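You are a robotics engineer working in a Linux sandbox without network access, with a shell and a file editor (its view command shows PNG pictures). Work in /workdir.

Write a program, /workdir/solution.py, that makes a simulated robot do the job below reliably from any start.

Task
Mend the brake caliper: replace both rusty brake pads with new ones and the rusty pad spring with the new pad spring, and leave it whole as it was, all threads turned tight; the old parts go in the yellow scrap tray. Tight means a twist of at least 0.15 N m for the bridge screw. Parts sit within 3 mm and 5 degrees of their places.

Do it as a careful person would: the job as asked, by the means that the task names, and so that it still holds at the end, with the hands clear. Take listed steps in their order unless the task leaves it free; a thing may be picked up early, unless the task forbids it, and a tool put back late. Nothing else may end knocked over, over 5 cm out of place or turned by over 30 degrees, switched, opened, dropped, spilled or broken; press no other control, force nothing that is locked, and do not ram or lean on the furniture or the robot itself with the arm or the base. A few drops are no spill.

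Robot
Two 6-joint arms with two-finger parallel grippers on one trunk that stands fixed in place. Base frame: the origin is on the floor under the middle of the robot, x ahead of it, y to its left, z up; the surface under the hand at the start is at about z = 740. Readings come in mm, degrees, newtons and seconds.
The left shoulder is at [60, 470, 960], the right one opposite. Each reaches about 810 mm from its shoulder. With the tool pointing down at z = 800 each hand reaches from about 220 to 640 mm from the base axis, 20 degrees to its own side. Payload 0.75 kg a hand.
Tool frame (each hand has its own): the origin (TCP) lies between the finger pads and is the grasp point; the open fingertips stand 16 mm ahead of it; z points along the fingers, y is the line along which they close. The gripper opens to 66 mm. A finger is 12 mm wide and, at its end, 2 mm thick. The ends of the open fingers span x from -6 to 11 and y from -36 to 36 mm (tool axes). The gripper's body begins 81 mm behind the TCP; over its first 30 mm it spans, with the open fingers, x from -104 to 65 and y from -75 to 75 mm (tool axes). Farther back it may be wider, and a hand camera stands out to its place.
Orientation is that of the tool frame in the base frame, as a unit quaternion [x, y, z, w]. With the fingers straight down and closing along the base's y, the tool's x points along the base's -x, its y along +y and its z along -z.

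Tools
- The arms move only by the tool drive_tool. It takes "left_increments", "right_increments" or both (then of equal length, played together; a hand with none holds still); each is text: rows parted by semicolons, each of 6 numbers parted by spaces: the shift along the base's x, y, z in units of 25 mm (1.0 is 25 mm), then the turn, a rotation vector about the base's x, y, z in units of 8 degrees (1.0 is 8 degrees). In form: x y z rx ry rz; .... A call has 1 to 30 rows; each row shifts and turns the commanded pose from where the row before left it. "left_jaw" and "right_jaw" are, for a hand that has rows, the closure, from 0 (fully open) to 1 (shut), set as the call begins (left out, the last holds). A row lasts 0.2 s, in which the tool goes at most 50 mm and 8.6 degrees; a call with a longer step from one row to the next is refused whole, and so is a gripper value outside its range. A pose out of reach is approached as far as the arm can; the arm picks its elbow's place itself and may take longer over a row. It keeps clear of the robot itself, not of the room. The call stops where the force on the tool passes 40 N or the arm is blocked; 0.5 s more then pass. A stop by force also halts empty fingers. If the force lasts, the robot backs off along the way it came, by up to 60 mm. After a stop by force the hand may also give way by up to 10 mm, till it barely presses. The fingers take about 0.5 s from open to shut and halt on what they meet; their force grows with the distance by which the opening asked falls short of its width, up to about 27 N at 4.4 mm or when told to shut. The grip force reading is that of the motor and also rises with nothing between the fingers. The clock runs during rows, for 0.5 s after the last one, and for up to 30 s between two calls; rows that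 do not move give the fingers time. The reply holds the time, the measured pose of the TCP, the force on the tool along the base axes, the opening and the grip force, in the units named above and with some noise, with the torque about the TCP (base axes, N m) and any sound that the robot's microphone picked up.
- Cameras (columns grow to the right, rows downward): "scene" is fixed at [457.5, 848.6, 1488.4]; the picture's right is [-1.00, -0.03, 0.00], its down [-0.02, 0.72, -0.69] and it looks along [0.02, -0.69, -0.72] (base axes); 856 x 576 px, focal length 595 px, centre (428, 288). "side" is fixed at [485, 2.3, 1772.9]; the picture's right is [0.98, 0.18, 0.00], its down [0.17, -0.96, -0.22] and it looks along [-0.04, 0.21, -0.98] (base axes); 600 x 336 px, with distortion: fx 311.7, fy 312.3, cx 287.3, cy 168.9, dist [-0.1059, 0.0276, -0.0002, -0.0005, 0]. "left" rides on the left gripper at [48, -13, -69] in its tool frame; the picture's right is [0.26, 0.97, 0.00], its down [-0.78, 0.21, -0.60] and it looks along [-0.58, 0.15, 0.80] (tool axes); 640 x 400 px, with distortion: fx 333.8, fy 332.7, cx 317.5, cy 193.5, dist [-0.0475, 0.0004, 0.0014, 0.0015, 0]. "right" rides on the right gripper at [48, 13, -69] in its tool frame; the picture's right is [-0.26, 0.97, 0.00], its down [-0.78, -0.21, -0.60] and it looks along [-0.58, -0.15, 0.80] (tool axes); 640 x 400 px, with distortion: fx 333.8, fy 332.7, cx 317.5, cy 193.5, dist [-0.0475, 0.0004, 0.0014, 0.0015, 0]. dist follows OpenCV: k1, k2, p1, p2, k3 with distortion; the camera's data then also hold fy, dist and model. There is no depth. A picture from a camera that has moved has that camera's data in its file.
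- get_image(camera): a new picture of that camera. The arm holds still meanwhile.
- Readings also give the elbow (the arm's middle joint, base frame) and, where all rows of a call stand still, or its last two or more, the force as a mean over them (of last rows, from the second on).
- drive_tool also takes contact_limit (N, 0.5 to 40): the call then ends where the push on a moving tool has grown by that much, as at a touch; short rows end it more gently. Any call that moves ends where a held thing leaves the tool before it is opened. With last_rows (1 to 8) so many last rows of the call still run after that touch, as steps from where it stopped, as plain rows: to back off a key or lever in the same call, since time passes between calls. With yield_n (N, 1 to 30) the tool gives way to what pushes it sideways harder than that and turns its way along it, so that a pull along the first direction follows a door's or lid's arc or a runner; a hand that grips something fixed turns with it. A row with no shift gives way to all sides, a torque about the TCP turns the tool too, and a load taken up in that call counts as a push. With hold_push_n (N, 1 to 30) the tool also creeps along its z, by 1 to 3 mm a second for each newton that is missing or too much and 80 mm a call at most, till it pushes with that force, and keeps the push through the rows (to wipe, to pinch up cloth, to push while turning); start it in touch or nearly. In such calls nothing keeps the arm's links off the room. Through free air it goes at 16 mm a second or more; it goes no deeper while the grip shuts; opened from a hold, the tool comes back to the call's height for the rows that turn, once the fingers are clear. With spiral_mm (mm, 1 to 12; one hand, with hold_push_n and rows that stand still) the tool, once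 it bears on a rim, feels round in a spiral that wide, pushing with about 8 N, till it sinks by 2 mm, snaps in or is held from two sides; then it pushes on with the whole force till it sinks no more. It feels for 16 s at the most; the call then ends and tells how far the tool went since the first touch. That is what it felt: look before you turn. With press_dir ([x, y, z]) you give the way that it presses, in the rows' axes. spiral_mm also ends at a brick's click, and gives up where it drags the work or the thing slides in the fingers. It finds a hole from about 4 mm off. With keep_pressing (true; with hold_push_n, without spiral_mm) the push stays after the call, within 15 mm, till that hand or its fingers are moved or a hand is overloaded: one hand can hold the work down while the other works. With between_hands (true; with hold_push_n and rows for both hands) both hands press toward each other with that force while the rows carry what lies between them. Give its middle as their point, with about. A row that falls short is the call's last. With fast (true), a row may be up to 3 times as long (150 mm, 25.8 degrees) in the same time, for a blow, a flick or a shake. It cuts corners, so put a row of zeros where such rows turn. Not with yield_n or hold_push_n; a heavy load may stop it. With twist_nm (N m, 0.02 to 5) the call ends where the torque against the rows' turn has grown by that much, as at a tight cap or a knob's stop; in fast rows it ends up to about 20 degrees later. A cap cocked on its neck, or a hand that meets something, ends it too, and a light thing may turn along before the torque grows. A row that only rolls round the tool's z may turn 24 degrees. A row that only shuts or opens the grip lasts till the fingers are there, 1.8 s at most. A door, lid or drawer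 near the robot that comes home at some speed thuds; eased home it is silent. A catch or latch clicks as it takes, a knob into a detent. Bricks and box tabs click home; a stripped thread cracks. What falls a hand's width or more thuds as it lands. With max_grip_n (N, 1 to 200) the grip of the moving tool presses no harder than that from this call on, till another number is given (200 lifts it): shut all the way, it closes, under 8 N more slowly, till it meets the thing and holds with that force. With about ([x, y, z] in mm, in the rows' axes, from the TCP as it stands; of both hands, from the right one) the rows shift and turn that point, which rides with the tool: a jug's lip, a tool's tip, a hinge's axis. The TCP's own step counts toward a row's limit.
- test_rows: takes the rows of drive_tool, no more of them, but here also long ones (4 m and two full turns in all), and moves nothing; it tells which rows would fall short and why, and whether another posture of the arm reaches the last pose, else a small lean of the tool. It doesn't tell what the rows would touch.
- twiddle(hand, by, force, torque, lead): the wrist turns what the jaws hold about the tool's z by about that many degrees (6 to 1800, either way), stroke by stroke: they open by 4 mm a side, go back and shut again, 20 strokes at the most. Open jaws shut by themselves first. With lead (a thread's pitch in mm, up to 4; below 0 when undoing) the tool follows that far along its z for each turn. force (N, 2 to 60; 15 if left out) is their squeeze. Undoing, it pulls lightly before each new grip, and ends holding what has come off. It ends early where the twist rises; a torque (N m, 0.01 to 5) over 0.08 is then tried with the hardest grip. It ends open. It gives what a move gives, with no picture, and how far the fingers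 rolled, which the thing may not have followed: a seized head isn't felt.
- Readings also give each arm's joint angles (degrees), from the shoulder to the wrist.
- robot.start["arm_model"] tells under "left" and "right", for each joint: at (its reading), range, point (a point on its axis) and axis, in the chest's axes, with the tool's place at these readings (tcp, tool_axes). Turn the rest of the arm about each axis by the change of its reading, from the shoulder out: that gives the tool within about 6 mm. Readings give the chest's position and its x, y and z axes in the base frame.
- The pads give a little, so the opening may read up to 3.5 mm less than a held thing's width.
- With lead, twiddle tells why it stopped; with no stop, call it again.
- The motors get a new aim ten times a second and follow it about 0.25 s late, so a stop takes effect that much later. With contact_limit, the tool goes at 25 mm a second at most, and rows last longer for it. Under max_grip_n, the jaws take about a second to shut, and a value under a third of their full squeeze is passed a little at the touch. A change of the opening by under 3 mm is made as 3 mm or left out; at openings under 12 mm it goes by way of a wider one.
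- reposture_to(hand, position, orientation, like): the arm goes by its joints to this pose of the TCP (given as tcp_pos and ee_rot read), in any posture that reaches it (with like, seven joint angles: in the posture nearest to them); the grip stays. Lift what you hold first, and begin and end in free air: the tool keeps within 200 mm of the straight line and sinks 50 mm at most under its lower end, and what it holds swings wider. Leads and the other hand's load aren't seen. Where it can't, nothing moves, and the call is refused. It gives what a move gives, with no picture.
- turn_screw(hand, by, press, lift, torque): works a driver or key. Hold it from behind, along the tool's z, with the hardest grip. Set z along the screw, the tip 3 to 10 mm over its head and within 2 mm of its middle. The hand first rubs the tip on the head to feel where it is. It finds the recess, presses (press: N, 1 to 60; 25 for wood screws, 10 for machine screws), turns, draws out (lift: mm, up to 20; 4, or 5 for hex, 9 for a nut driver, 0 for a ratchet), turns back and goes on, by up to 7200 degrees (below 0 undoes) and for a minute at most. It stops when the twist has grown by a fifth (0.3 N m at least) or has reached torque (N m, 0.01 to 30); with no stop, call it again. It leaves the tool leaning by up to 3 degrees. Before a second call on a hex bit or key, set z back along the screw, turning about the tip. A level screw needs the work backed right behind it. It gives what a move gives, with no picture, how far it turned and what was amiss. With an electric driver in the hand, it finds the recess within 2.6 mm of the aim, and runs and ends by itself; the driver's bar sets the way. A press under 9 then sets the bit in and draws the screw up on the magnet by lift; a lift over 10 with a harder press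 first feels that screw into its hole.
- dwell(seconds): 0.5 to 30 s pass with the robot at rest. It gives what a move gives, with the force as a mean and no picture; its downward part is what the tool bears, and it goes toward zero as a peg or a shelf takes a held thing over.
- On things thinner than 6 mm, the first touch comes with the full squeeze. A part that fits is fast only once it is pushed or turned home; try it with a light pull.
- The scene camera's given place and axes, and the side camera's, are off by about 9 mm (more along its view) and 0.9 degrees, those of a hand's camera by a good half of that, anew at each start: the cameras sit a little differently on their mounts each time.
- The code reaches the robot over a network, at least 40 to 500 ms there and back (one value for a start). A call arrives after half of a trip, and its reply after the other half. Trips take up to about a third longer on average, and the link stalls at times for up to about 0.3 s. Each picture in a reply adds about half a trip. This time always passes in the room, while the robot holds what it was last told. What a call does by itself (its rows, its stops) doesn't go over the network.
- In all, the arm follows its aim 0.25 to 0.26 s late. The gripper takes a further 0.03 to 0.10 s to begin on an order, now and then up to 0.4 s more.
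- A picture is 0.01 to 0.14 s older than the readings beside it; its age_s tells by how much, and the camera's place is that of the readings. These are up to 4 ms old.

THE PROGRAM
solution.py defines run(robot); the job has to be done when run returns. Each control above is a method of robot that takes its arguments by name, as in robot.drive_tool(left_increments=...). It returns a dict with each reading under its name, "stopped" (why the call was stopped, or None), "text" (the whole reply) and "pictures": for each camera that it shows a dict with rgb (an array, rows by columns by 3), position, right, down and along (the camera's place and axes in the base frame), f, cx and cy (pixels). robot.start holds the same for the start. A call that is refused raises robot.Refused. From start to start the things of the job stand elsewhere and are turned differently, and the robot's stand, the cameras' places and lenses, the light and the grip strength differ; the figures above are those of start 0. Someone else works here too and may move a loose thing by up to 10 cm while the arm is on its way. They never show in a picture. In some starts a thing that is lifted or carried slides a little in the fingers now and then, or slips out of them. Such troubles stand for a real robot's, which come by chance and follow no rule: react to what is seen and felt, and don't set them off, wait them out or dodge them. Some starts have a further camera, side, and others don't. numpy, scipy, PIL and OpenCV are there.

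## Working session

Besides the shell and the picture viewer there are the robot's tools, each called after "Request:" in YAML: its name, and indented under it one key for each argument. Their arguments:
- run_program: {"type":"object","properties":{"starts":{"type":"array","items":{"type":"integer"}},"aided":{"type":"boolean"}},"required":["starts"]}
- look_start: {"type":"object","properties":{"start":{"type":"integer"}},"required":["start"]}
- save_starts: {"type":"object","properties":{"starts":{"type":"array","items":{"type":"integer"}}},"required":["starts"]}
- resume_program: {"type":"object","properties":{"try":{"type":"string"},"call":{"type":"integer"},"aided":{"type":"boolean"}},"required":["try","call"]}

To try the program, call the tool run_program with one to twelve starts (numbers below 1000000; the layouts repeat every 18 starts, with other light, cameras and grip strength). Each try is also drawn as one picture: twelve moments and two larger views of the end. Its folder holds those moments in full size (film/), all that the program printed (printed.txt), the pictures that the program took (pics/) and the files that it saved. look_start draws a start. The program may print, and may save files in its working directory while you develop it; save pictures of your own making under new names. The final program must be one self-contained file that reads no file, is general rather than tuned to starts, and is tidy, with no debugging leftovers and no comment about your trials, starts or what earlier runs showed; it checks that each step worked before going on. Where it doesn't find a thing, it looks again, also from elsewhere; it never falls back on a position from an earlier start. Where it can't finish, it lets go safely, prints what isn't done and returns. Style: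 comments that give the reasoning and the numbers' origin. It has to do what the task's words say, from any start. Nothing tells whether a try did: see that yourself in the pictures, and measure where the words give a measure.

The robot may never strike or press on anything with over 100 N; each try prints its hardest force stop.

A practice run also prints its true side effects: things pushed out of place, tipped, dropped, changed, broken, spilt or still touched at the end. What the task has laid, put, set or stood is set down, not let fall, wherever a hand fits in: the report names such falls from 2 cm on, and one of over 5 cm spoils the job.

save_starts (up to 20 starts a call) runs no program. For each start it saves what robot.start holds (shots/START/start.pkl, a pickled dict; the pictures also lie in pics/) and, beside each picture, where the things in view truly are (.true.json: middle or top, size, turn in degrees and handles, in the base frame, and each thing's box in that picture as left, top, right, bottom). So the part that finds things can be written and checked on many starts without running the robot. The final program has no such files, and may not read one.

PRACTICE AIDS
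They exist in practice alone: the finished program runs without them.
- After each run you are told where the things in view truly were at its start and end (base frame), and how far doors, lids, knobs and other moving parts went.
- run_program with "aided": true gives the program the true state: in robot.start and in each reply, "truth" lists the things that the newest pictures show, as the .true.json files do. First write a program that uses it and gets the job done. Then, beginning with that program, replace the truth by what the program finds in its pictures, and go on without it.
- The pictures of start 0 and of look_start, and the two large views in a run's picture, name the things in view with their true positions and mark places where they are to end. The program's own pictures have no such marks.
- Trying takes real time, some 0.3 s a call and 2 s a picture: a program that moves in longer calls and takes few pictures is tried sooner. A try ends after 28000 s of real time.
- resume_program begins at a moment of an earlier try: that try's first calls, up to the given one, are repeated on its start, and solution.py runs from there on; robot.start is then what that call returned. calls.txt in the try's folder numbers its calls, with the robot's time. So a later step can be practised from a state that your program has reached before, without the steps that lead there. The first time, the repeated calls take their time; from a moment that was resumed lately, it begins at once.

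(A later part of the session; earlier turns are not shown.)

View /workdir/runs/068_start184/film.png

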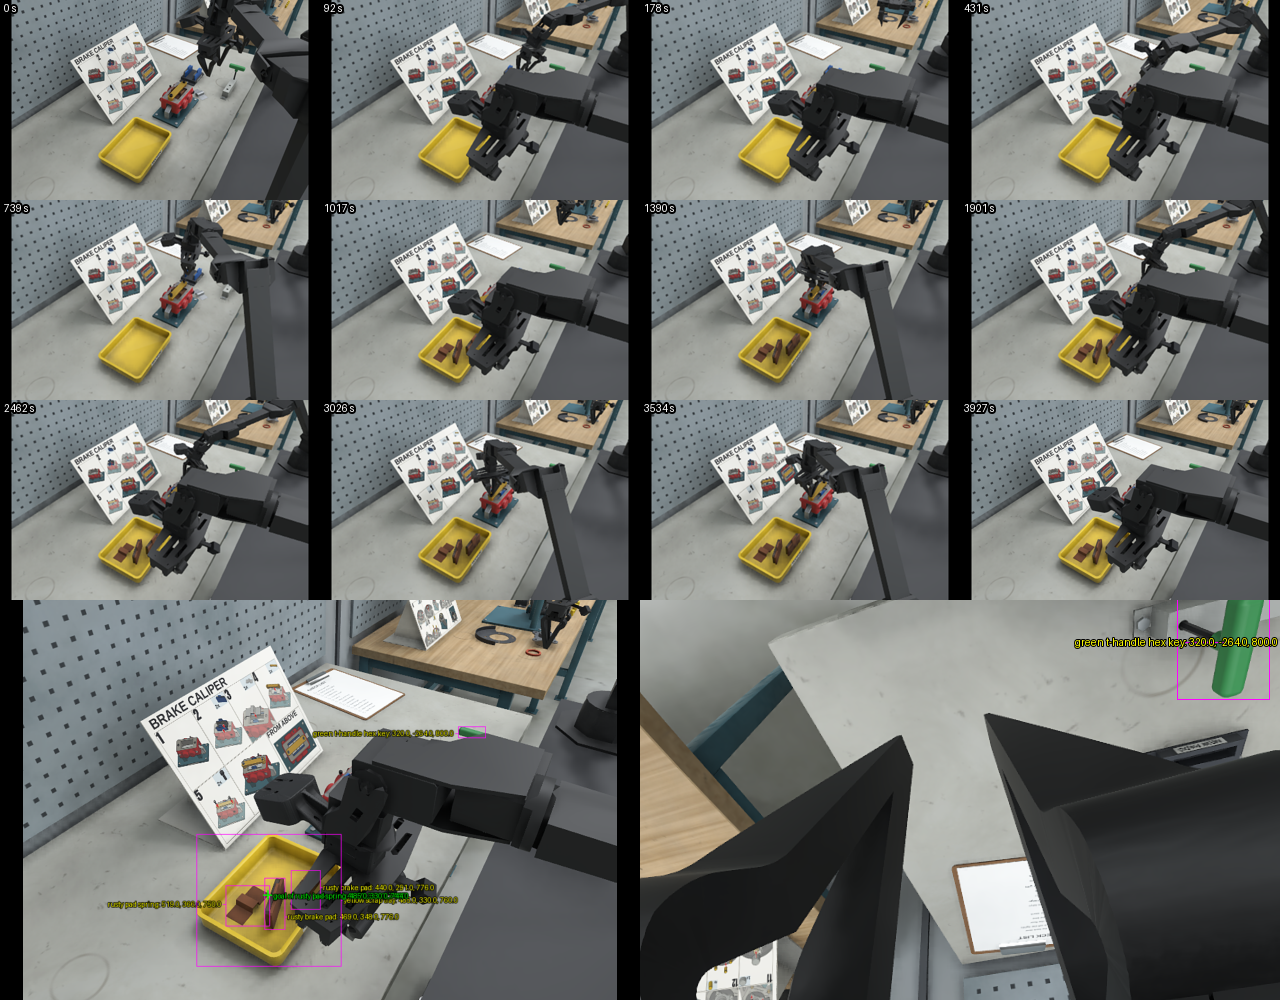

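View /workdir/runs/068_start195/film.png

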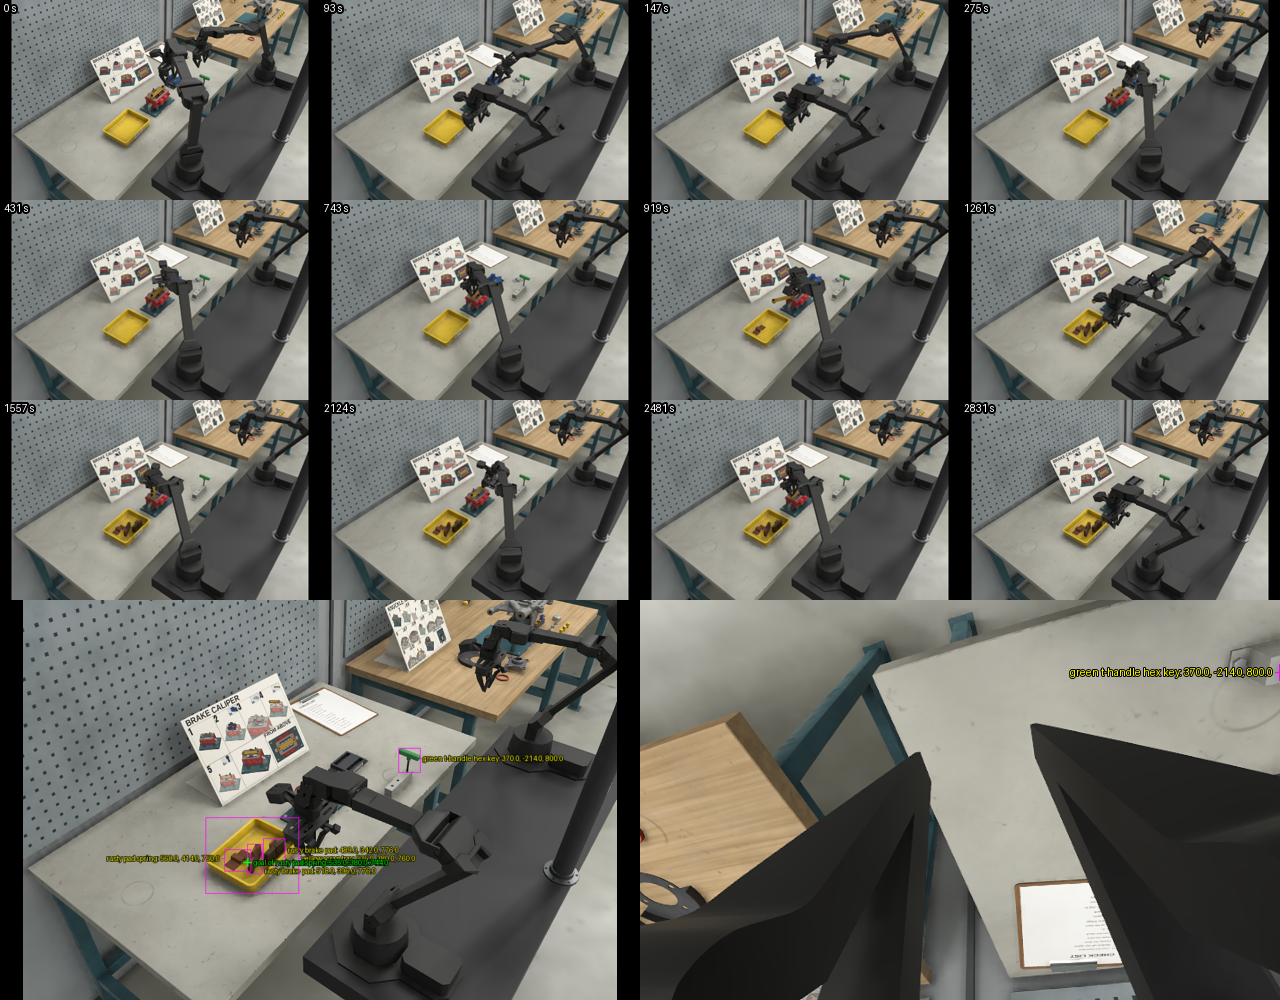

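```bash
cd /workdir && f=$(ls shots/*/pics/*scene*.true.json shots/*/*scene*.true.json 2>/dev/null | head -1); echo $f; head -c 900 $f; echo; sed -n 60,420p src/j_job.py
```

```text
shots/0/pics/000_scene.true.json
{"time_s": 0.0, "things": [{"name": "new brake pad", "centre": [498.0, -110.0, 776.0], "size": [82.0, 14.0, 64.0], "yaw": -90.0, "tilt": 0, "foot_top_z": [744.0, 808.0], "box": [412, 177, 420, 213]}, {"name": "new brake pad", "centre": [552.0, -110.0, 776.0], "size": [82.0, 14.0, 64.0], "yaw": -90.0, "tilt": 0, "foot_top_z": [744.0, 808.0], "box": [384, 176, 394, 213]}, {"name": "new pad spring", "centre": [417.0, -27.0, 746.0], "size": [80.0, 38.0, 13.0], "yaw": 41.0, "tilt": 0, "foot_top_z": [740.0, 753.0], "box": [443, 222, 476, 244]}, {"name": "pad bridge", "centre": [475.0, 150.0, 844.0], "size": [138.0, 26.0, 16.0], "yaw": -90.0, "tilt": 0, "foot_top_z": [836.0, 852.0], "box": [414, 227, 433, 291]}, {"name": "bridge screw", "centre": [475.0, 206.0, 843.0], "size": [13.0, 13.0, 33.0], "yaw": -90.0, "tilt": 0, "foot_top_z": [827.0, 860.0], "box": [419, 272, 427, 281]}, {"name": "brid
SPRING_SEATS = [pose((0, 0, SPRING_SEAT), rot_z(yaw)) for yaw in (0, 180)]
RACK_SLOTS = [pose((x, 0, 36)) for x in (-27, 27)]
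SCREW_SEATS = [pose((0, side * SCREW_SPAN, HEAD_SEAT)) for side in (1, -1)]


class Job(Handler):
    def __init__(self, robot):
        self.caliper = Thing("caliper", caliper_shape(), RED, resting(0, 180))
        self.rack = Thing("rack", rack_shape(), BLUE, resting(0, 180))
        self.key = Thing("hex key", key_shape(), GREEN, resting(0, 360))
        self.tray = Thing("scrap tray", tray_shape(), YELLOW, resting(0, 180))
        self.bridge = make_bridge()
        self.screws = self.hinge, self.far_screw = [Thing(name, screw_shape()) for name in ("hinge screw", "far screw")]
        self.old_pads = [make_pad("rusty pad", RUST) for _ in range(2)]
        self.new_pads = [make_pad("new pad", BLUE) for _ in range(2)]
        self.old_spring, self.new_spring = make_spring("rusty spring", RUST), make_spring("new spring", STEEL)
        self.unsure, self.retakes, self.bridge_stuck = [], [], False
        for parts, seats in (([self.old_spring, self.new_spring], SPRING_SEATS),
                             (self.old_pads + self.new_pads, PAD_SEATS)):
            for part in parts:
                part.niches += [(self.caliper, seat) for seat in seats]
        for pad in self.new_pads:
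            pad.niches += [(self.rack, slot @ pose(rotation=rot_z(yaw))) for slot in RACK_SLOTS for yaw in (0, 180)]
        super().__init__(robot, [self.caliper, self.rack, self.key, self.tray, self.bridge, *self.screws,
                                 *self.old_pads, *self.new_pads, self.old_spring, self.new_spring])

    def steps(self):
        return [("find the parts", self.survey),
                ("undo the far screw", lambda: Spinner(self, self.far_screw).undo()),
                ("loosen the hinge screw", lambda: Spinner(self, self.hinge).undo(wholly=False)),
                ("swing the bridge aside", self.open_window),
                ("scrap the rusty spring", lambda: self.scrap(self.old_spring)),
                ("scrap the first rusty pad", lambda: self.scrap(self.old_pads[0])),
                ("scrap the second rusty pad", lambda: self.scrap(self.old_pads[1])),
                ("fit the first new pad", lambda: self.fit_pad(1)),
                ("fit the second new pad", lambda: self.fit_pad(2)),
                ("fit the new spring", self.fit_spring),
                ("swing the bridge back", self.close_bridge),
                ("drop the far screw into its hole", lambda: Spinner(self, self.far_screw).centre()),
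                ("tighten the far screw", lambda: self.tighten(self.far_screw)),
                ("tighten the hinge screw", lambda: self.tighten(self.hinge))]

    def attempt(self, step):
        """Runs a step. After a mishap it frees the hand and begins that step again."""
        for tries_left in range(15, -1, -1):
            try:
                self.free_hand()
                if self.caliper.known() and not self.bridge.known():
                    self.see_bridge()
                return step()
            except Trouble as trouble:
                if isinstance(trouble, Lost):
                    self.forget(trouble.thing)
                if not tries_left:
                    raise
                print("  %s; trying again" % trouble)

    def free_hand(self):
        """Sets down what the hand holds, or draws it back from what it is at."""
        arm = self.busy
        if arm and arm.held is self.bridge:
            self.lay_bridge(arm)
        elif arm and arm.held:
            self.check_hold(arm)
            self.put_aside(arm)
        elif arm and self.room(arm.place(), arm.gap, self.scenery()) < 5:
            arm.open_to(max(arm.gap, 20))
            arm.glide(backed(arm.place(), 30), 5)

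    def let_down(self):
        """The last resort for a held part: straight down onto whatever is below, and let go."""
        arm = self.busy
        if arm and arm.held:
            for _ in range(25):
                if arm.lower(raised(arm.place(), -12), 6, presses=(2,)) > 6:
                    break
            self.release(arm, None, arm.held.place(), spread(5, 5))

    def withdraw(self):
        """Leaves the hands empty and clear of the work, however the job has ended."""
        for action in (self.free_hand, self.let_down, lambda: self.use(None)):
            try:
                action()
            except Trouble as trouble:
                print("  %s" % trouble)

    def need(self, thing):
        """Looks for a thing unless its place is known."""
        fallen = isinstance(thing, Part) and thing.last is not None
        if not (thing.known() or (fallen and self.locate(thing)) or self.find(thing, 6 if fallen else 30)):
            raise Trouble("the %s is nowhere to be seen" % thing.name)

    def locate(self, part):
        """Finds a part that has fallen or been moved, whichever way up and wherever it has come to rest."""
        # Rust on rust shows few edges, so there the search is believed; in the caliper only once,
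        # since the grip will tell.
        believed = [self.tray, self.caliper][:2 - part.doubted] if part.paint == RUST else []
        part.doubted = True
        self.widen(self.tray, standing(8, 2))   # it is light, and what falls may shift it
        for point in islice(self.leads(part), 5):
            guesses = []
            # What shows in the tray may be other scrap that has toppled, so it is tried last.
            for place in sorted(self.whereabouts(part, point), key=self.in_tray):
                self.lay(part, place)
                share = sum(self.inspect(part, 190, bearing) for bearing in (-50, 50))
                if share > .8 or (share and self.inspect(part, 190)):
                    return True
                guesses += [place] * (part.base in believed)
                self.put(part, None, None, SURE)
                if guesses and not self.in_tray(place):
                    break
            if guesses:
                self.lay(part, guesses[0])
                return True
        return False

    def lay(self, part, place):
        """Believes a part at a pose: in or on a fixture that it touches, else on the bench."""
        touched = [base for base in (self.caliper, self.rack)
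                   if base.shape.clearance(carry(inv(base.place()) @ place, part.shape.spots)).min() < 3]
        base = self.tray if self.in_tray(place) else touched[0] if touched else None
        flat = level(place, [rest for rest, _ in part.stances])
        if base:
            self.put(part, base, inv(base.place()) @ place, spread(2, 3))
        elif abs(place - flat)[2, 3] < 4 and angle_between(place[2, :3], flat[2, :3]) < 6:
            self.put(part, None, flat, upright_doubt(flat, 2, 2) + spread(.4, 1))
        else:
            self.put(part, None, place, spread(2, 3))

    def in_tray(self, place):
        return self.tray.known() and (abs(carry(inv(self.tray.place()), place[:3, 3])) < (72, 97, 55)).all()

    def seated(self, part, seats):
        """Whether a part sits within the task's 3 mm and 5 degrees, less what the pictures may err."""
        if part.base is not self.caliper:
            return False
        misses = [change_between(seat, part.on(self.caliper)) for seat in seats]
        return any(norm(miss[:3]) < 2.7 and norm(miss[3:]) < 4.3 for miss in misses)

    def survey(self):
        for arm in self.arms:
            self.learn_fingers(Picture(self.robot.start["pictures"][arm.side]), arm)
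        for arm in self.arms:
            self.go(arm, PARKED)
        for part, seat in [(self.bridge, hinged(0)), *zip(self.screws, SCREW_SEATS),
                           *zip(self.old_pads, PAD_SEATS), (self.old_spring, SPRING_SEATS[0])]:
            self.put(part, self.caliper, seat, SURE)
        self.need(self.caliper)
        # Its two ends are alike. The one nearer to a shoulder is to be the hinge, and is called +y.
        places = [self.caliper.place() @ pose(rotation=rot_z(yaw)) for yaw in (0, 180)]
        place = min(places, key=lambda each: min(norm((each @ SCREW_SEATS[0])[:3, 3] - arm.shoulder)
                                                 for arm in self.arms))
        self.put(self.caliper, None, level(place, self.caliper.rests), standing(10, 3))
        # Views from several sides tell each arm's joint errors apart.
        for arm in sorted(self.arms, key=lambda each: each is not self.busy):
            seen = [self.inspect(self.caliper, distance, bearing, [arm], [self.bridge])
                    for distance, bearing in ((300, 0), (230, -70), (200, 70), (180, 140), (180, -130))]
            if np.count_nonzero(seen) < 2:
                raise Lost(self.caliper, "does not show to the %s hand" % arm.side)
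        for pad, slot in zip(self.new_pads, RACK_SLOTS):
            self.put(pad, self.rack, slot, SURE)
        self.need(self.rack)
        self.sort_out(self.rack, self.new_pads, 200, spread(.4, .4), spread((.7, 1.5, .5), 1))
        # The key is only kept clear of. Its block is as grey as the bench; two holes show which way it runs.
        if self.key.known() or self.find(self.key, tries=8):
            self.sort_out(self.key, [self.key], 270, standing(2, 4), standing(2, 3))
            self.inspect(self.key, 270)
        self.need(self.new_spring)
        self.need(self.tray)
        self.floor = BENCH

    def sort_out(self, fixture, things, distance, play, doubt):
        """Tells which way round things stand that look much alike either way, by which outline fits better."""
        agreed = np.zeros((len(things), 2))
        for bearing in (-60, 60):
            self.inspect(fixture, distance, bearing)
            arm = self.busy
            picture = self.snap(arm)
            for k, flip in np.ndindex(agreed.shape):
                thing, place = things[k], things[k].place() @ pose(rotation=rot_z(180 * flip))
                agreed[k, flip] += fit(picture, arm.camera(), [(thing.shape, place)], self.scenery(arm, [thing]),
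                                       play, place[:3, 3]).count
        for thing, flip in zip(things, agreed.argmax(1)):
            self.put(thing, thing.base, thing.local @ motion(thing.errors) @ pose(rotation=rot_z(180 * flip)), doubt)

    def take(self, part, places, lift, care=1., extra=0.):
        """Gets a part into a hand that can bring it to one of the places, by way of the bench if need be."""
        self.open_window()
        for _ in range(6):
            self.need(part)
            cost, arm, grip, relay = self.plan(part, places, lift, care, extra)
            if np.isinf(cost):
                if not self.any_grips(part) and self.overhang(self.bridge.on(self.caliper), part) > 3:
                    self.swing_away(part)
                self.bring_out(part)
                continue
            self.pick(arm, part, grip)
            if relay is None:
                return arm
            self.set_down(arm, None, relay)
        raise Trouble("no good grip on the " + part.name)

    def see_bridge(self):
        """Makes sure where the bridge is. If it has slipped or been struck, it has only swung about its screw."""
        if self.bridge.known() and self.inspect(self.bridge, 180, 70):
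            return
        self.forget(self.bridge)
        witnesses = self.witnesses(self.hinge.place()[:3, 3])
        local = max(map(hinged_at_rest, range(-180, 180, 3)),
                    key=lambda each: presence(witnesses, self.bridge.shape, YELLOW, self.caliper.place() @ each))
        self.put(self.bridge, self.caliper, local, spread(3, 4))
        if not sum(self.inspect(self.bridge, 200, bearing) for bearing in (-50, 50)):
            raise Lost(self.bridge, "does not show on its screw")

    def swing_bridge(self, goals, extra=0.):
        """Lifts the bridge and swings it to whichever of these angles suits an arm best. Returns that arm."""
        bridge, start = self.bridge, yaw_of(self.bridge.on(self.caliper))
        arcs = [np.linspace(start, goal, int(abs(goal - start) / 4) + 2) for goal in goals]
        places = [self.caliper.place() @ np.array([*map(hinged_aloft, arc), hinged_at_rest(arc[-1])]) for arc in arcs]
        costs = np.array([self.strains(bridge.grips, each, 0).max(1) + len(each) / 25 for each in places])
        costs += self.taking(bridge, bridge.grips)[:, 0] / 2 + np.reshape(extra, (-1, 1, 1))
        _, index = cheapest(costs, lambda k, a, g: self.clear(bridge, places[k][-1], bridge.grips[g]))
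        if index is None:
            raise Lost(bridge, "lies where no hand can swing it")
        arc, arm, grip = arcs[index[0]], self.arms[index[1]], bridge.grips[index[2]]
        self.put(self.far_screw, bridge, raised(SCREW_SEATS[1], -DECK), SURE)
        self.grasp(arm, bridge, grip)
        tools = [self.carrying(arm, self.caliper.place() @ hinged_aloft(angle)) for angle in arc]
        for press in (1, 3, 5):
            arm.glide(raised(tools[0], press), 2, touching=True)
            if arm.miss(tools[0])[2] < 1:
                break
        self.bridge_stuck = arm.miss(tools[0])[2] > 3.5
        if self.bridge_stuck:
            raise Stuck("the bridge does not lift")
        # The push upward is kept, since the arm sags as it moves on.
        arm.follow(arm.path_through([raised(tool, 1.5) for tool in tools[1:]]), touching=True)
        if norm(arm.miss(tools[-1])[:2]) > 8:
            raise Trouble("the bridge does not swing freely")
        return arm

    def lay_bridge(self, arm):
        """Lets the bridge down at the angle that it has."""
        local = hinged_at_rest(yaw_of(self.bridge.on(self.caliper)))
        arm.lower(self.carrying(arm, self.caliper.place() @ local), 2, presses=(0, 2))
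        self.release(arm, self.caliper, local, spread(2, 3))

    def overhang(self, local, part):
        """A cost for how far the bridge, in this pose, stands in the way of a hand that comes for a part."""
        points = carry(self.caliper.place() @ local, self.bridge.shape.spots[::5])
        return 10 * max(0, 1 - norm((points - part.place()[:3, 3])[:, :2], axis=1).min() / 90)

    def swing_away(self, part):
        """Swings the bridge off the window, and out of the way of a part."""
        self.see_bridge()
        if self.bridge_stuck and self.bridge_seated():
            # It did not lift before, so a screw may not be out far enough.
            self.stand_far_screw()
            Spinner(self, self.far_screw).undo()
            Spinner(self, self.hinge).undo(wholly=False)
        goals = [sense * angle for sense in (1, -1) for angle in range(140, 221, 20)]
        self.lay_bridge(self.swing_bridge(goals, [self.overhang(hinged(goal), part) for goal in goals]))
        self.see_bridge()

    def open_window(self):
        """The bridge is not carried off, since its loose screws would scatter if it slipped. Swung by
        130 degrees or more, it leaves 8 mm beside the pads."""
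        for _ in range(3):
            if abs(yaw_of(self.bridge.on(self.caliper))) > 130:
                return
            self.swing_away(self.new_spring)
        raise Trouble("the bridge does not stay clear of the window")

    def tray_places(self, part, strays):
        """Poses on the tray's floor, 12 mm from its wall, and a cost for each: scrap goes near the wall,
        which leaves room for the rest, and keeps 15 mm from other scrap."""
        spots = np.array([pose((x, y, TRAY_FLOOR - BENCH), rot_z(yaw)) for x in range(-48, 49, 16)
                          for y in range(-72, 73, 18) for yaw in range(0, 360, 20)])
        places = np.concatenate([spots @ flat for flat in part.flats])
        points = np.array([carry(place, part.shape.spots[::8])[:, :2] for place in places])
        inside = (abs(points) < (63, 88)).all((1, 2))
        taken = np.vstack([[1000, 0, 0], *strays, *(carry(other.on(self.tray), other.shape.spots[::3])
                                                    for other in self.things
                                                    if other.base is self.tray and other is not part)])
        crowding = (1 - KDTree(taken[:, :2]).query(points[inside])[0].min(1) / 15).clip(0)
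        return self.tray.place() @ places[inside], 30 * crowding + .5 - abs(places[inside, 0, 3]) / 100

    def check_tray(self, picture, arm):
        """From too near for its outline, the tray's paint has to show where it should, or it is looked
        for anew. Returns points on its floor where scrap lies that has been moved or has toppled."""
        rays = picture.rays(picture.grid.reshape(-1, 2))
        paints = first_hit(arm.camera(), rays, self.scenery(arm))[1].reshape(picture.grid.shape[:2])
        yellow, rusty = picture.paint[[YELLOW, RUST], 2::4, 2::4] > .5
        expected, plain = paints == YELLOW, ~rusty & ~np.isin(paints, (RUST, DIM))
        if (expected & yellow & plain).sum() < .7 * ((expected | yellow) & plain).sum():
            self.forget(self.tray)
            self.need(self.tray)
            return ()
        rays = rays[ndimage.binary_erosion(expected & rusty, iterations=2).ravel()]
        return carry(inv(self.tray.place()), on_plane(arm.camera(), rays, BENCH + TRAY_FLOOR + 3))

    def scrap(self, part):
        self.need(self.tray)
        self.need(part)
        if part.base is self.tray:
            if not part.dropped:
                return
            # It fell in, and may lean on the wall or on other scrap: it is laid down like the rest.
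            self.retakes.append(part)
            if self.retakes.count(part) > 6:
                self.unsure.append("the %s fell into the tray and was left as it lay" % part.name)
                return
        if not self.inspect(self.tray, 300):
            raise Lost(self.tray, "is not where it was")
        # A held part hides much of the tray, so the empty hand looks into it as well.
        strays = [*self.check_tray(self.snap(self.busy), self.busy),
                  *(carry(inv(self.tray.place()), snag) for snag in self.snags)]
        places, extra = self.tray_places(part, strays)
        arm = self.take(part, places, 50, extra=extra)
        place = self.best_place(arm, places, 50, extra)
        self.bring_over(arm, place, 50)
        places, extra = self.tray_places(part, [*strays, *self.check_tray(self.check_hold(arm, self.tray), arm)])
        place = self.best_place(arm, places, 50, extra + norm(places - place, axis=(1, 2)) / 100)
        self.set_down(arm, self.tray, inv(self.tray.place()) @ place)

    def fit_pad(self, count):
        """Sees to it that so many new pads are seated."""
        for pad in self.new_pads:
            self.need(pad)
        pads = [pad for pad in self.new_pads if not self.seated(pad, PAD_SEATS)]
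        if len(pads) <= 2 - count:
            return
        places = self.caliper.place() @ np.array(
            [seat for seat in PAD_SEATS if not any(self.seated(pad, [seat]) for pad in self.new_pads)])
        # A pad that has gone astray comes first; else the pairing that strains the arms least.
        pads.sort(key=lambda pad: (pad.base is not self.caliper, pad.base is self.rack))
        if len(pads) == 2 and pads[0].base is self.rack:
            costs = [sum(self.plan(pad, place[None], pad.draw, 2)[0] for pad, place in zip(order, places))
                     for order in (pads, pads[::-1])]
            pads, places = pads[::1 if costs[0] < costs[1] else -1], places[:1]
        arm = self.take(pads[0], places, pads[0].draw, 2)
        seat = self.hover(arm, places, 70)
        # The window is 2 mm longer than the pad; the slot beside the disc 1.5 mm wider.
        out = EX * np.sign(seat[0, 3])
        self.corner_first(arm, seat, EY, 41, 52, 10, [
            (6, -4.5, -3.5 * out, 1), (-7, -4.5, -3.5 * out, 1), (-7, 4.5, 3 * out, 1), (-10, 5.5, 3 * out, .3),
            (-16, 3.5, 3 * out, 0), (-30, 1, 3 * out, 0), (-48, 0, out, 0)])
        self.seat(arm, seat)

    def fit_spring(self):
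        self.need(self.new_spring)
        if self.seated(self.new_spring, SPRING_SEATS):
            return
        places = self.caliper.place() @ np.array(SPRING_SEATS)
        arm = self.take(self.new_spring, places, 28, 2)
        seat = self.hover(arm, places, 35)
        # It passes between the tabs, 18 mm above its seat, with 1.8 mm to spare on either side.
        self.corner_first(arm, seat, EX, 19, 18, 15, [
            (5, -3.5, ORIGIN, 1), (-5, -3.5, ORIGIN, 1), (-5, 4, ORIGIN, 1), (-9, 3.5, ORIGIN, 0)])
        arm.settle(self.carrying(arm, raised(self.caliper.place() @ seat, 9)), 1, 2)
        self.seat(arm, seat)
```

```bash
cd /workdir && sed -n 420,560p src/j_job.py; for s in 184 195; do ls runs/068_start$s/pics/*.png | sort -t/ -k4 -n | tail -14 | xargs -n1 basename | tr '\n' ' '; echo; done
```

```text
        self.seat(arm, seat)

    def hover(self, arm, places, height):
        """Brings the held part over the seat that suits its grip, by way of a place from which both
        show well. Returns that seat in the caliper's axes."""
        seat = inv(self.caliper.place()) @ self.best_place(arm, places, height)
        for back in (45, 0):
            tool = backed(self.carrying(arm, raised(self.caliper.place() @ seat, height)), back)
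            if arm.joints_for(tool) is not None:
                self.travel(arm, tool)
                self.check_hold(arm, self.caliper)
        self.best_place(arm, self.caliper.place() @ seat[None], height)     # it may have slid on the way
        return seat

    def corner_first(self, arm, seat, along, half, rim, tilt, stages):
        """Enters a close opening with one lower corner, then slides to that end and levels out.

        The arm's aim scatters by more than the play, but a tilted part has several mm of it.
        Each stage gives that corner's height over the rim, its shift toward its own end, a
        further shift, and the share of the tilt that is left. All is in the caliper's axes."""
        def tool(end, height, shift, aside, tilted):
            corner = seat[:3, 3] + end * half + bottom
            local = turned(seat, np.cross(EZ, end) * tilt * tilted, corner)
            return self.carrying(arm, self.caliper.place() @ shifted(local, end * shift + aside + EZ * (rim + height)))

        bottom = EZ * arm.held.shape.corners[:, 2].min()
        ends = sorted((along, -along), key=lambda each: arm.strain(tool(each, *stages[0])))
        if arm.strain(tool(ends[1], *stages[0])) > 6:
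            ends[1] = ends[0]
        for end in (ends[0], ends[0], ends[1]):
            arm.glide(tool(end, *stages[0]), 5)
            arm.settle(tool(end, *stages[0]), 1.2, 2, carry(arm.held.on(arm), bottom))
            self.check_hold(arm, self.caliper)
            lowest = carry(arm.held.on(arm), bottom)
            arm.settle(tool(end, *stages[0]), 1.2, 2, lowest)
            if all(arm.lower(tool(end, *stage), 2.5, lowest, (0, 3)) < 3.5 for stage in stages[1:]):
                return
            arm.glide(raised(arm.place(), arm.miss(tool(end, *stages[0]))[2] + 10), 4)
            self.check_hold(arm, self.caliper)
        raise Trouble("the %s does not go into the caliper" % arm.held.name)

    def seat(self, arm, seat):
        """Lowers the part until it bears. If it drifts onto a rim, it is lifted and aimed the other way."""
        part, tool = arm.held, self.carrying(arm, self.caliper.place() @ seat)
        high = arm.lower(tool, 1)
        for _ in range(2):
            if high > 3:
                aim = shifted(tool, (*(arm.miss(tool)[:2] / 2).clip(-1.5, 1.5), 0))
                arm.approach(raised(aim, 9), 3, 1, 2, tries=3)
                high = arm.lower(aim, 1)
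        if high > 5:
            arm.glide(raised(arm.place(), part.draw), 4)
            raise Trouble("the %s does not reach its seat" % part.name)
        self.leave_in(arm, seat)

    def leave_in(self, arm, seat):
        """Lets the part go, and measures how it sits."""
        part = arm.held
        self.release(arm, self.caliper, seat, spread(1.5, 2.5))
        if not sum([self.sees(arm, part, .3), self.inspect(part, 170, 60, [arm])]):
            raise Lost(part, "does not show in its seat")
        if not self.seated(part, [seat]):
            raise Trouble("the %s sits askew" % part.name)

    def close_bridge(self):
        self.see_bridge()
        # If it would not lift for another try, the far screw has found its thread already.
        caught = self.bridge_stuck and abs(yaw_of(self.bridge.on(self.caliper))) < 3
        if not (caught or self.bridge_seated()):
            arm = self.swing_bridge((-360, 0, 360))

            def tool(*posture):
                return self.carrying(arm, self.caliper.place() @ hinged(*posture))

            self.check_hold(arm, self.caliper)
            arm.approach(tool(0, 7, 3), 2, .8, 1.5, tries=3)
            arm.lower(tool(0), 1, presses=(1, 3))
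            # Its hollow foot goes over a bush 4 mm high with 0.5 mm of play; a degree is 2 mm there.
            angles = np.outer((1, 1.5, 2), np.sin(np.radians(range(30, 361, 30)))).ravel()
            arm.follow(arm.path_through([tool(angle, -1, -3) for angle in angles]), touching=True)
            self.release(arm, self.caliper, hinged(0), spread(1.5, 2))
            if not (self.sees(arm, self.bridge, .3) + self.inspect(self.bridge, 170, 90, [arm])
                    and self.bridge_seated()):
                raise Trouble("the bridge does not sit down")
        self.put(self.bridge, self.caliper, hinged(0), spread(.5, .5))
        self.stand_far_screw()

    def bridge_seated(self):
        """Whether both feet are down; on top of its bush, one would stand 4 mm high."""
        feet = carry(self.bridge.on(self.caliper) @ inv(hinged(0)), [seat[:3, 3] for seat in SCREW_SEATS])
        return self.seated(self.bridge, [hinged(0)]) and feet[:, 2].max() < HEAD_SEAT + 2.3

    def stand_far_screw(self):
        """With the bridge down, the far screw stands loose on its thread."""
        self.put(self.far_screw, self.caliper, raised(SCREW_SEATS[1], SCREW_FREE), spread(.3, 1))

    def tighten(self, screw):
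        tightness = Spinner(self, screw).tighten()
        print("  the %s is at about %.2f N m" % (screw.name, tightness))
        if tightness < TIGHT:
            self.unsure.append("the twist on the %s read too low" % screw.name)


def run(robot):
    job = Job(robot)
    steps = job.steps()
    try:
        while steps:
            print(steps[0][0])
            job.attempt(steps[0][1])
            steps.pop(0)
        print("Not done: %s." % "; ".join(job.unsure) if job.unsure else "The caliper is mended.")
    except Trouble as trouble:
        print("Stopped, since %s. Not done: %s." % (trouble, "; ".join(name for name, _ in steps)))
    job.withdraw()
1023_right.png 1071_right.png 1226_right.png 1384_right.png 1454_right.png 1505_right.png 1526_right.png 1585_left.png 1588_left.png 1592_left.png 1602_left.png 1612_left.png 1623_left.png 1659_left.png 
1089_left.png 1107_left.png 1123_left.png 1135_left.png 1155_left.png 1160_left.png 1232_left.png 1293_left.png 1295_left.png 1301_left.png 1313_left.png 1325_left.png 1334_left.png 1343_left.png 
```

```bash
cd /workdir && python3 - <<'E'
import cv2,numpy as np
def c(s,n):
    a=cv2.imread(f'runs/068_start{s}/pics/{n}.png'); cv2.putText(a,f'{s} {n}',(5,20),0,.6,(0,255,255),2); return a
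cv2.imwrite('v/far.png',np.vstack([np.hstack([c(184,'1585_left'),c(184,'1588_left')]),np.hstack([c(195,'1293_left'),c(195,'1295_left')])]))
E
```

```text
(no output)
```

View /workdir/v/far.png

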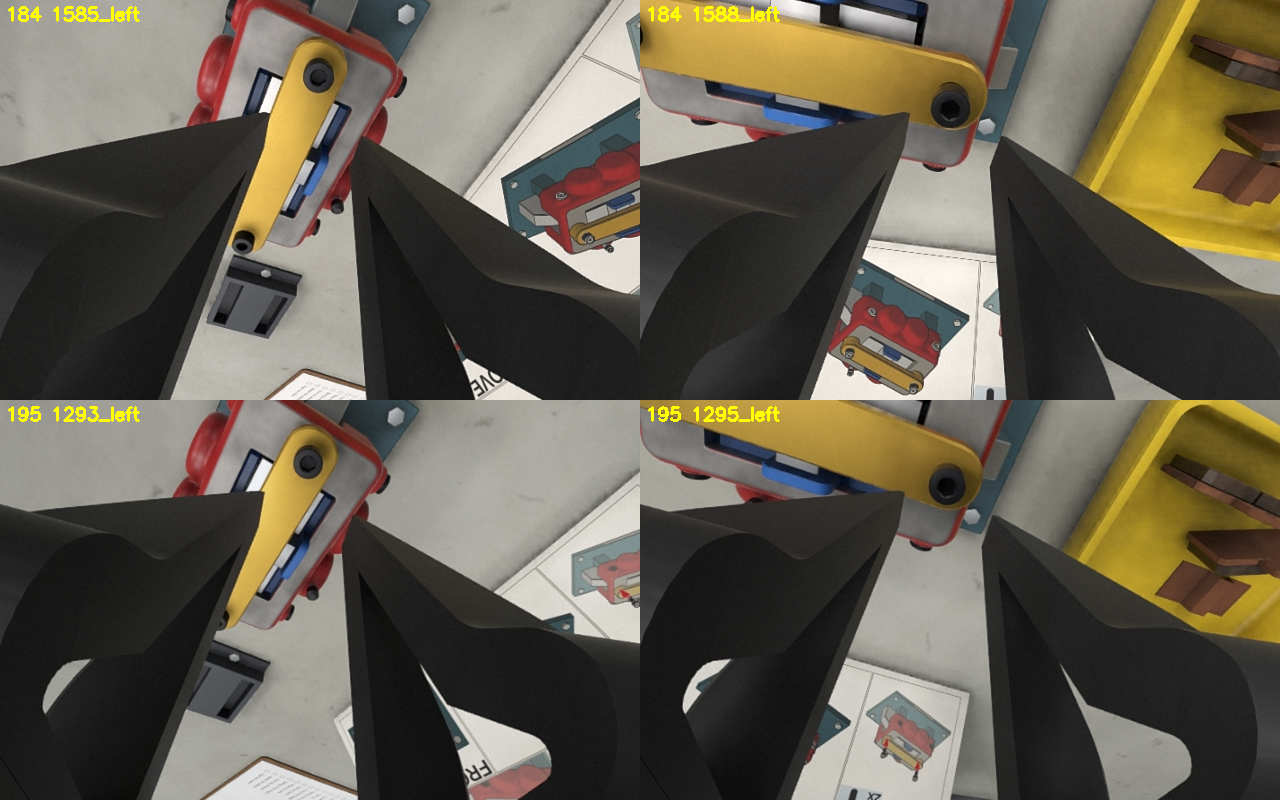

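```bash
cd /workdir && cat x_dev.py bd.sh; grep -n "robot.start" src/*.py; for s in 068_start185 068_start184 068_start195 067_start179; do tail -2 runs/$s/calls.txt | cut -c1-160; done; cat x_tq.py
```

```text
# ---- development harness ----
import pickle as _pk, time as _tm, traceback as _tb, builtins as _bi
np.set_printoptions(precision=1, suppress=True, linewidth=250)
RESUME = None
STOP_AFTER = None
LIMIT = 4500
_T = open('trace.txt', 'w', buffering=1)
_S = dict(calls=0, time=0., truth=None, pics=0, job=None, origin=None, depth=0)
def tr(*a): _bi.print('%4d %5.0f' % (_S['calls'], _S['time']), *a, file=_T)
def print(*a): tr('##', *a); (a and str(a[0]).startswith(('  ', 'Stopped', 'The ', 'Not'))) and _bi.print('%d %.0fs' % (_S['calls'], _S['time']), *a)
class _Spy:
    def __init__(s, robot): s._r, s.start, s.Refused = robot, robot.start, robot.Refused
    def __getattr__(s, name):
        f = getattr(s._r, name)
        def g(**k):
            _S['calls'] += 1
            if _S['time'] > LIMIT: raise RuntimeError('harness time limit')
            try: r = f(**k)
            except s.Refused as e: tr('REFUSED', name, e); raise
            _S['time'] = r.get('time', _S['time'])
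            if name == 'get_image':
                _S['pics'] += 1; t = r.get('truth'); _S['truth'] = t['things'] if isinstance(t, dict) else t; _S['data'] = r['pictures'][k['camera']]
            else:
                extra = [l for l in r['text'].split('\n') if not l.startswith(('chest', 'left_', 'right_', 'time', 'left ', 'right '))]
                if r.get('stopped') or 'out of reach' in r['text'] or 'sound' in r['text'] or 'hear' in r['text']: tr('REPLY', name, r.get('stopped'), '|', ' '.join(extra)[:200])
            return r
        return g
_NAMES = {'new pad': ('new brake pad', 0), 'rusty pad': ('rusty brake pad', 0), 'new spring': ('new pad spring', 6.3), 'rusty spring': ('rusty pad spring', 6.3),
          'bridge': ('pad bridge', 8), 'hinge screw': ('bridge screw', -8.5), 'far screw': ('bridge screw', -8.5), 'scrap tray': ('yellow scrap tray', 20)}
def _rel(thing):
    job = _S['job']; P = thing.place()
    if job.caliper.known():
        C = job.caliper.place(); C = C @ pose(rotation=rot_z(180 * (C[0, 0] < 0))); P = inv(C) @ P
    return P
def _vs(thing):
    if thing.name not in _NAMES or not thing.known(): return ''
    n, dz = _NAMES[thing.name]; P = _rel(thing); c = carry(P, (0, 0, dz)); s = 'at %s yaw %.0f tilt %.0f' % (c, yaw_of(P), angle_between(P[:3, 2], EZ))
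    ts = [t for t in _S['truth'] or [] if t['name'] == n]
    if ts and _S['origin'] is not None:
        t = min(ts, key=lambda t: norm(t['centre'] - _S['origin'] - c))
        s += ' ERR %s yaw %.0f tilt %s' % (c - (t['centre'] - _S['origin']), wrapped(yaw_of(P) - t['yaw'] - 90, 180), t.get('tilt'))
    return s
_fits = []
_fit = fit
def fit(*a, **k): r = _fit(*a, **k); _S['fit'] = r; return r
def _wrap(cls, name, before=None, after=None):
    f = getattr(cls, name)
    def g(self, *a, **k):
        if before: before(self, *a, **k)
        r = f(self, *a, **k)
        if after: after(r, self, *a, **k)
        return r
    setattr(cls, name, g)
def _state(job):
    ref = lambda b: None if b is None else ('arm', job.arms.index(b)) if b in job.arms else ('thing', job.things.index(b))
    plain = lambda o, skip: {k: v for k, v in vars(o).items() if k not in skip and isinstance(v, (int, float, str, bool, np.ndarray, np.generic, type(None)))}
    return dict(state=job.state.copy(), doubt=job.doubt.copy(), things=[(ref(t.base), plain(t, ('errors', 'base', 'span', 'paint'))) for t in job.things],
                arms=[(ref(a.held), plain(a, ('errors', 'held', 'span'))) for a in job.arms], busy=ref(job.busy), job=plain(job, ('state', 'doubt', 'busy')), casts=job.casts)
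def _restore(job, st):
    de = lambda r: None if r is None else (job.arms if r[0] == 'arm' else job.things)[r[1]]
    job.state[:] = st['state']; job.doubt[:] = st['doubt']; job.busy = de(st['busy']); vars(job).update(st['job']); job.casts = st['casts']
    for t, (b, v) in zip(job.things, st['things']): vars(t).update(v); t.base = de(b)
    for a, (h, v) in zip(job.arms, st['arms']): vars(a).update(v); a.held = de(h)
def _b_learn(self, picture, arm, thing, along=(), **k): _S['pre'] = _state(self); _S['was'] = inv(arm.camera()) @ thing.place()
def _a_learn(ok, self, picture, arm, thing, along=(), **k):
    f = _S['fit']; now = inv(arm.camera()) @ thing.place(); d = change_between(np.eye(4), inv(_S['was']) @ now, thing.shape.middle)
    tr('  learn#%d p%d' % (len(_fits), _S['pics']), arm.side[0], thing.name, 'ok' if ok else 'NO', '%d/%.2f' % (f.count, f.share), 'd %.1f/%.1f' % (norm(d[:3]), norm(d[3:])), _vs(thing))
    st = _S['pre']; st['doubt'] = st['doubt'].astype(np.float32)
    _fits.append(dict(pic=_S['pics'], call=_S['calls'], side=arm.side, thing=self.things.index(thing) if thing in self.things else None, along=[self.things.index(x) for x in along], k=k, st=st, ok=ok, truth=_S['truth']))
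_wrap(Cell, 'learn', _b_learn, _a_learn)
_pics = {}
def _a_pic(p, self, camera): _pics[_S['pics']] = dict(_S['data'], rgb=cv2.imencode('.jpg', np.asarray(_S['data']['rgb'], np.uint8), [1, 97, cv2.IMWRITE_JPEG_SAMPLING_FACTOR, cv2.IMWRITE_JPEG_SAMPLING_FACTOR_444])[1], camera=camera)
_wrap(Cell, 'picture', None, _a_pic)
_drv = []
_wrap(Arm, 'drive', lambda self, aims, *a, **k: _S.update(d0=(self.joints.copy(), self.aim.copy())), lambda r, self, aims, *a, **k: _drv.append(dict(
    side=self.side, call=_S['calls'], t=_S['time'], q0=_S['d0'][0], aim0=_S['d0'][1], aims=np.array(aims), q=self.joints.copy(), aim=self.aim.copy(), sag=self.sag.copy(), touching=self.touching,
    held=bool(self.held), stop=r, k=k, M=self.reply[self.side + '_moment'], F=self.reply[self.side + '_wrist_force'], gap=self.gap)))
_wrap(Arm, 'settle', lambda self, *a, **k: _S.update(c0=_S['calls']), lambda r, self, target, s=0, u=0, point=TIP, **k: tr('  settle', r, _S['calls'] - _S['c0'], self.miss(target, point)))
_wrap(Arm, 'lower', None, lambda r, self, target, e=0, point=TIP, *a, **k: tr('  lower %.1f' % r, self.miss(target, point)))
_wrap(Arm, 'shut', None, lambda r, self: tr('  shut %.1f force %.0f' % (self.gap, self.reply[self.side + '_gripper_force'])))
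_wrap(Handler, 'pick', lambda self, arm, part, g: tr('pick', part.name, arm.side, 'w', g.width, 'x%.1f' % g.extra, 'lean %.0f' % angle_between((part.place() @ g.pose)[:3, 2], -EZ), arm.rough_joints(part.place() @ g.pose).round(), _vs(part)))
_wrap(Handler, 'set_down', lambda self, arm, base, local: tr('set_down', base and base.name, local[:3, 3], '%.0f' % yaw_of(local)))
_wrap(Handler, 'release', lambda self, arm, base, local, d: tr('release', _vs(arm.held), 'lead', (arm.aim - arm.joints - arm.sag)))
_wrap(Mover, 'find', lambda self, thing, *a, **k: tr('find', thing.name), lambda r, self, thing, *a, **k: tr('found', r, r and thing.place()[:3, 3], r and round(yaw_of(thing.place()))))
_wit = []
_wrap(Mover, 'witnesses', None, lambda r, self, point: _wit.append(dict(pics=list(range(_S['pics'] - len(r) + 1, _S['pics'] + 1)), cams=[w.camera for w in r], st=_state(self), truth=_S['truth'], point=point)))
_wrap(Mover, 'whereabouts', lambda self, part, near: tr('whereabouts', part.name, near), lambda r, self, part, near: (_wit[-1].update(thing=self.things.index(part), found=r), tr(' wit#%d' % (len(_wit) - 1), *['%s up %s' % (p[:3, 3], p[2, :3]) for p in r])))
_wrap(Job, 'locate', None, lambda r, self, part: tr('located', r, part.base and part.base.name, r and part.place()[2, :3], _vs(part)))
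_wrap(Handler, 'plan_aside', None, lambda r, self, part, *a: tr('aside', r[0].side, 'rel', r[1].pose[:3, 2], 'tip', carry(r[1].pose, TIP), 'w', r[1].width, 'to', r[2][:3, 3], 'up', r[2][2, :3], 'lean %.0f' % angle_between((r[2] @ r[1].pose)[:3, 2], -EZ)))
_wrap(Handler, 'refit', lambda self, p, arm: _S.update(was0=arm.held.on(arm)), lambda r, self, p, arm: tr('  refit', change_between(_S['was0'], arm.held.on(arm), TIP), 'gap %.1f' % arm.gap))
_wrap(Spinner, '__init__', None, lambda r, self, *a: tr('spinner', self.arm.side, self.lean, self.low, self.high))
_wrap(Spinner, 'let_go', lambda self, held: tr(' stroke', 'ok' if held else 'MISS', 'gap %.1f' % self.arm.gap, 'flats', self.flats, 'rise %.1f' % self.rise()))
_wrap(Spinner, 'force_on', None, lambda r, self, a: tr(' twist', r and '%.1f %.2f' % r))
_job_init, _steps, _attempt, _run = Job.__init__, Job.steps, Job.attempt, run
def _init(self, robot):
    _job_init(self, robot); _S['job'] = self
    if RESUME:
        ck = _pk.load(open(RESUME, 'rb')); _restore(self, ck['st']); _S.update(calls=ck['calls'], origin=ck['origin'], first=ck['step'], album=ck['album'])
        self.album = [(np.unpackbits(g).reshape(400, 640) > 0, Lens(dict(l, rgb=np.zeros((400, 640)))), c) for g, l, c in ck['album']]
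        r = robot.dwell(seconds=.5)
        for a in self.arms: a.note(r)
Job.__init__ = _init
def _my_steps(self):
    st = _steps(self); _S['names'] = [n for n, _ in st]; _S['k'] = _S.get('first', 0)
    return st[_S['k']:STOP_AFTER]
Job.steps = _my_steps
def _my_attempt(self, step):
    alb = [(np.packbits(g), dict(f=l.focal[0], fy=l.focal[1], cx=l.centre[0], cy=l.centre[1], dist=l.dist), c) for g, l, c in self.album]
    _pk.dump(dict(st=_state(self), calls=_S['calls'], origin=_S['origin'], step=_S['k'], album=alb), open('ck%02d.pkl' % _S['k'], 'wb'))
    tr('CHECKPOINT', _S['k']); _S['k'] += 1
    return _attempt(self, step)
Job.attempt = _my_attempt
def run(robot):
    spy = _Spy(robot); t0 = _tm.time()
    global RESUME
    if isinstance(RESUME, list):
        r = robot.dwell(seconds=.5); here = np.r_[r['left_tcp_pos'], r['right_tcp_pos']]
        def off(p):
            st = _pk.load(open(p, 'rb'))['st']; s0 = _pk.load(open(p.rsplit('/', 1)[0] + '/start.pkl', 'rb'))
            class R: start = s0
            return norm(here - np.concatenate([Arm(R, side).forward(v['joints'])[:3, 3] for side, (_, v) in zip(('left', 'right'), st['arms'])]))
        RESUME = min(RESUME, key=off); _bi.print('resume', RESUME[14:], '%.1f' % off(RESUME))
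    if RESUME: spy.start = _pk.load(open(RESUME.rsplit('/', 1)[0] + '/start.pkl', 'rb'))
    else:
        t = robot.start.get('truth'); t = t['things'] if isinstance(t, dict) else t
        b = [x for x in t or [] if x['name'] == 'pad bridge']
        if b: _S['origin'] = np.array([*b[0]['centre'][:2], 740.])
    _pk.dump(dict(spy.start), open('start.pkl', 'wb'))
    try: _run(spy)
    except Exception: e = _tb.format_exc(); tr(e); _bi.print(e[-700:])
    finally:
        _pk.dump(dict(fits=_fits, pics=_pics, drv=_drv, wit=_wit), open('fits.pkl', 'wb'))
        _bi.print('calls %d pics %d sim %.0fs real %.0fs cpu %.0fs' % (_S['calls'], _S['pics'], _S['time'], _tm.time() - t0, _tm.process_time()))
_wrap(Job, 'sort_out', None, lambda r, self, f, things, *a: tr('sorted', *['%s %.0f' % (t.name, yaw_of(t.place())) for t in things]))
#!/bin/sh
# bd.sh ["run/ckNN run/ckNN ..."|-] [STOP_AFTER]
cd /workdir; cat src/*.py x_dev.py $X > solution.py
if [ -n "$1" ] && [ "$1" != "-" ]; then echo "RESUME = ['/workdir/runs/%s.pkl' % p for p in '$1'.split()]" >> solution.py
  for p in $1; do k=$(echo $p | sed 's/.*ck0*//'); echo $p $(grep "CHECKPOINT ${k:-0}\$" runs/${p%/*}/trace.txt | awk '{print $1}'); done; fi
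[ -n "$2" ] && echo "STOP_AFTER = $2" >> solution.py
python3 -c "import ast;ast.parse(open('solution.py').read())"
src/e_arm.py:10:# The ranges of robot.start["arm_model"] in these angles, less a margin for sag. The elbow keeps
src/e_arm.py:54:        model = robot.start["arm_model"][side]
src/e_arm.py:56:        self.shoulder = points[1] + np.round(robot.start["chest position"])
src/e_arm.py:61:        self.joints = self.aim = self.inverse(self.reading(robot.start))
src/e_arm.py:62:        self.note(robot.start)
src/e_arm.py:63:        self.mount = inv(self.reading(robot.start)) @ camera_pose(robot.start["pictures"][side])
src/f_cell.py:64:        self.casts = {name: Picture(data).cast for name, data in robot.start["pictures"].items()}
src/j_job.py:201:            self.learn_fingers(Picture(self.robot.start["pictures"][arm.side]), arm)
1241 2490.8 s drive_tool
1242 2492.9 s drive_tool
1993 3923.7 s drive_tool
1994 3927.5 s drive_tool
1404 2827.9 s drive_tool
1405 2830.5 s drive_tool
1396 2660.3 s drive_tool
1397 2663.3 s drive_tool

def _yaw(job, s):
    p = s.screw.place()[:3, 3]
    for cam in (s.arm.side, 'scene'):
        job.picture(cam)
        ts = [t for t in _S['truth'] if t['name'] == 'bridge screw' and norm(np.array(t['centre'][:2]) - p[:2]) < 40]
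        if ts: return ts[0]['yaw']
    return np.nan
_O = []
_wrap(Spinner, 'force_on', None, lambda r, s, a: _O.append('%d' % -_yaw(s.job, s) + ('/%.0f/%.0f' % (r[0], 100 * r[1]) if r else '!')))
def _exp(job, screw):
    s = Spinner(job, screw); s.come_down(); s.look()
    for k in range(2):
        lo, hi = s.hard_arc(k); s.let_go(s.grip(lo) and s.turn(hi, 2.5))
    s.leave(); t0 = _S['time']
    job.tighten(screw); print('  ', s.arm.side, s.lean, '%.0fs' % (_S['time'] - t0), *_O); _O.clear()
Job.steps = lambda self: (_S.update(k=0), [('survey', self.survey), ('exp', lambda: _exp(self, self.screws[1])), ('exp', lambda: _exp(self, self.screws[0]))])[1]
```

Request:
save_starts:
  starts: [179,184,185,195]

```text
shots/179: start.pkl, pics/000_scene.true.json, pics/000_right.true.json, pics/000_left.true.json, pics/000_side.true.json
shots/184: start.pkl, pics/000_scene.true.json, pics/000_right.true.json, pics/000_left.true.json, pics/000_side.true.json
shots/185: start.pkl, pics/000_scene.true.json, pics/000_right.true.json, pics/000_left.true.json, pics/000_side.true.json
shots/195: start.pkl, pics/000_scene.true.json, pics/000_right.true.json, pics/000_left.true.json, pics/000_side.true.json
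```

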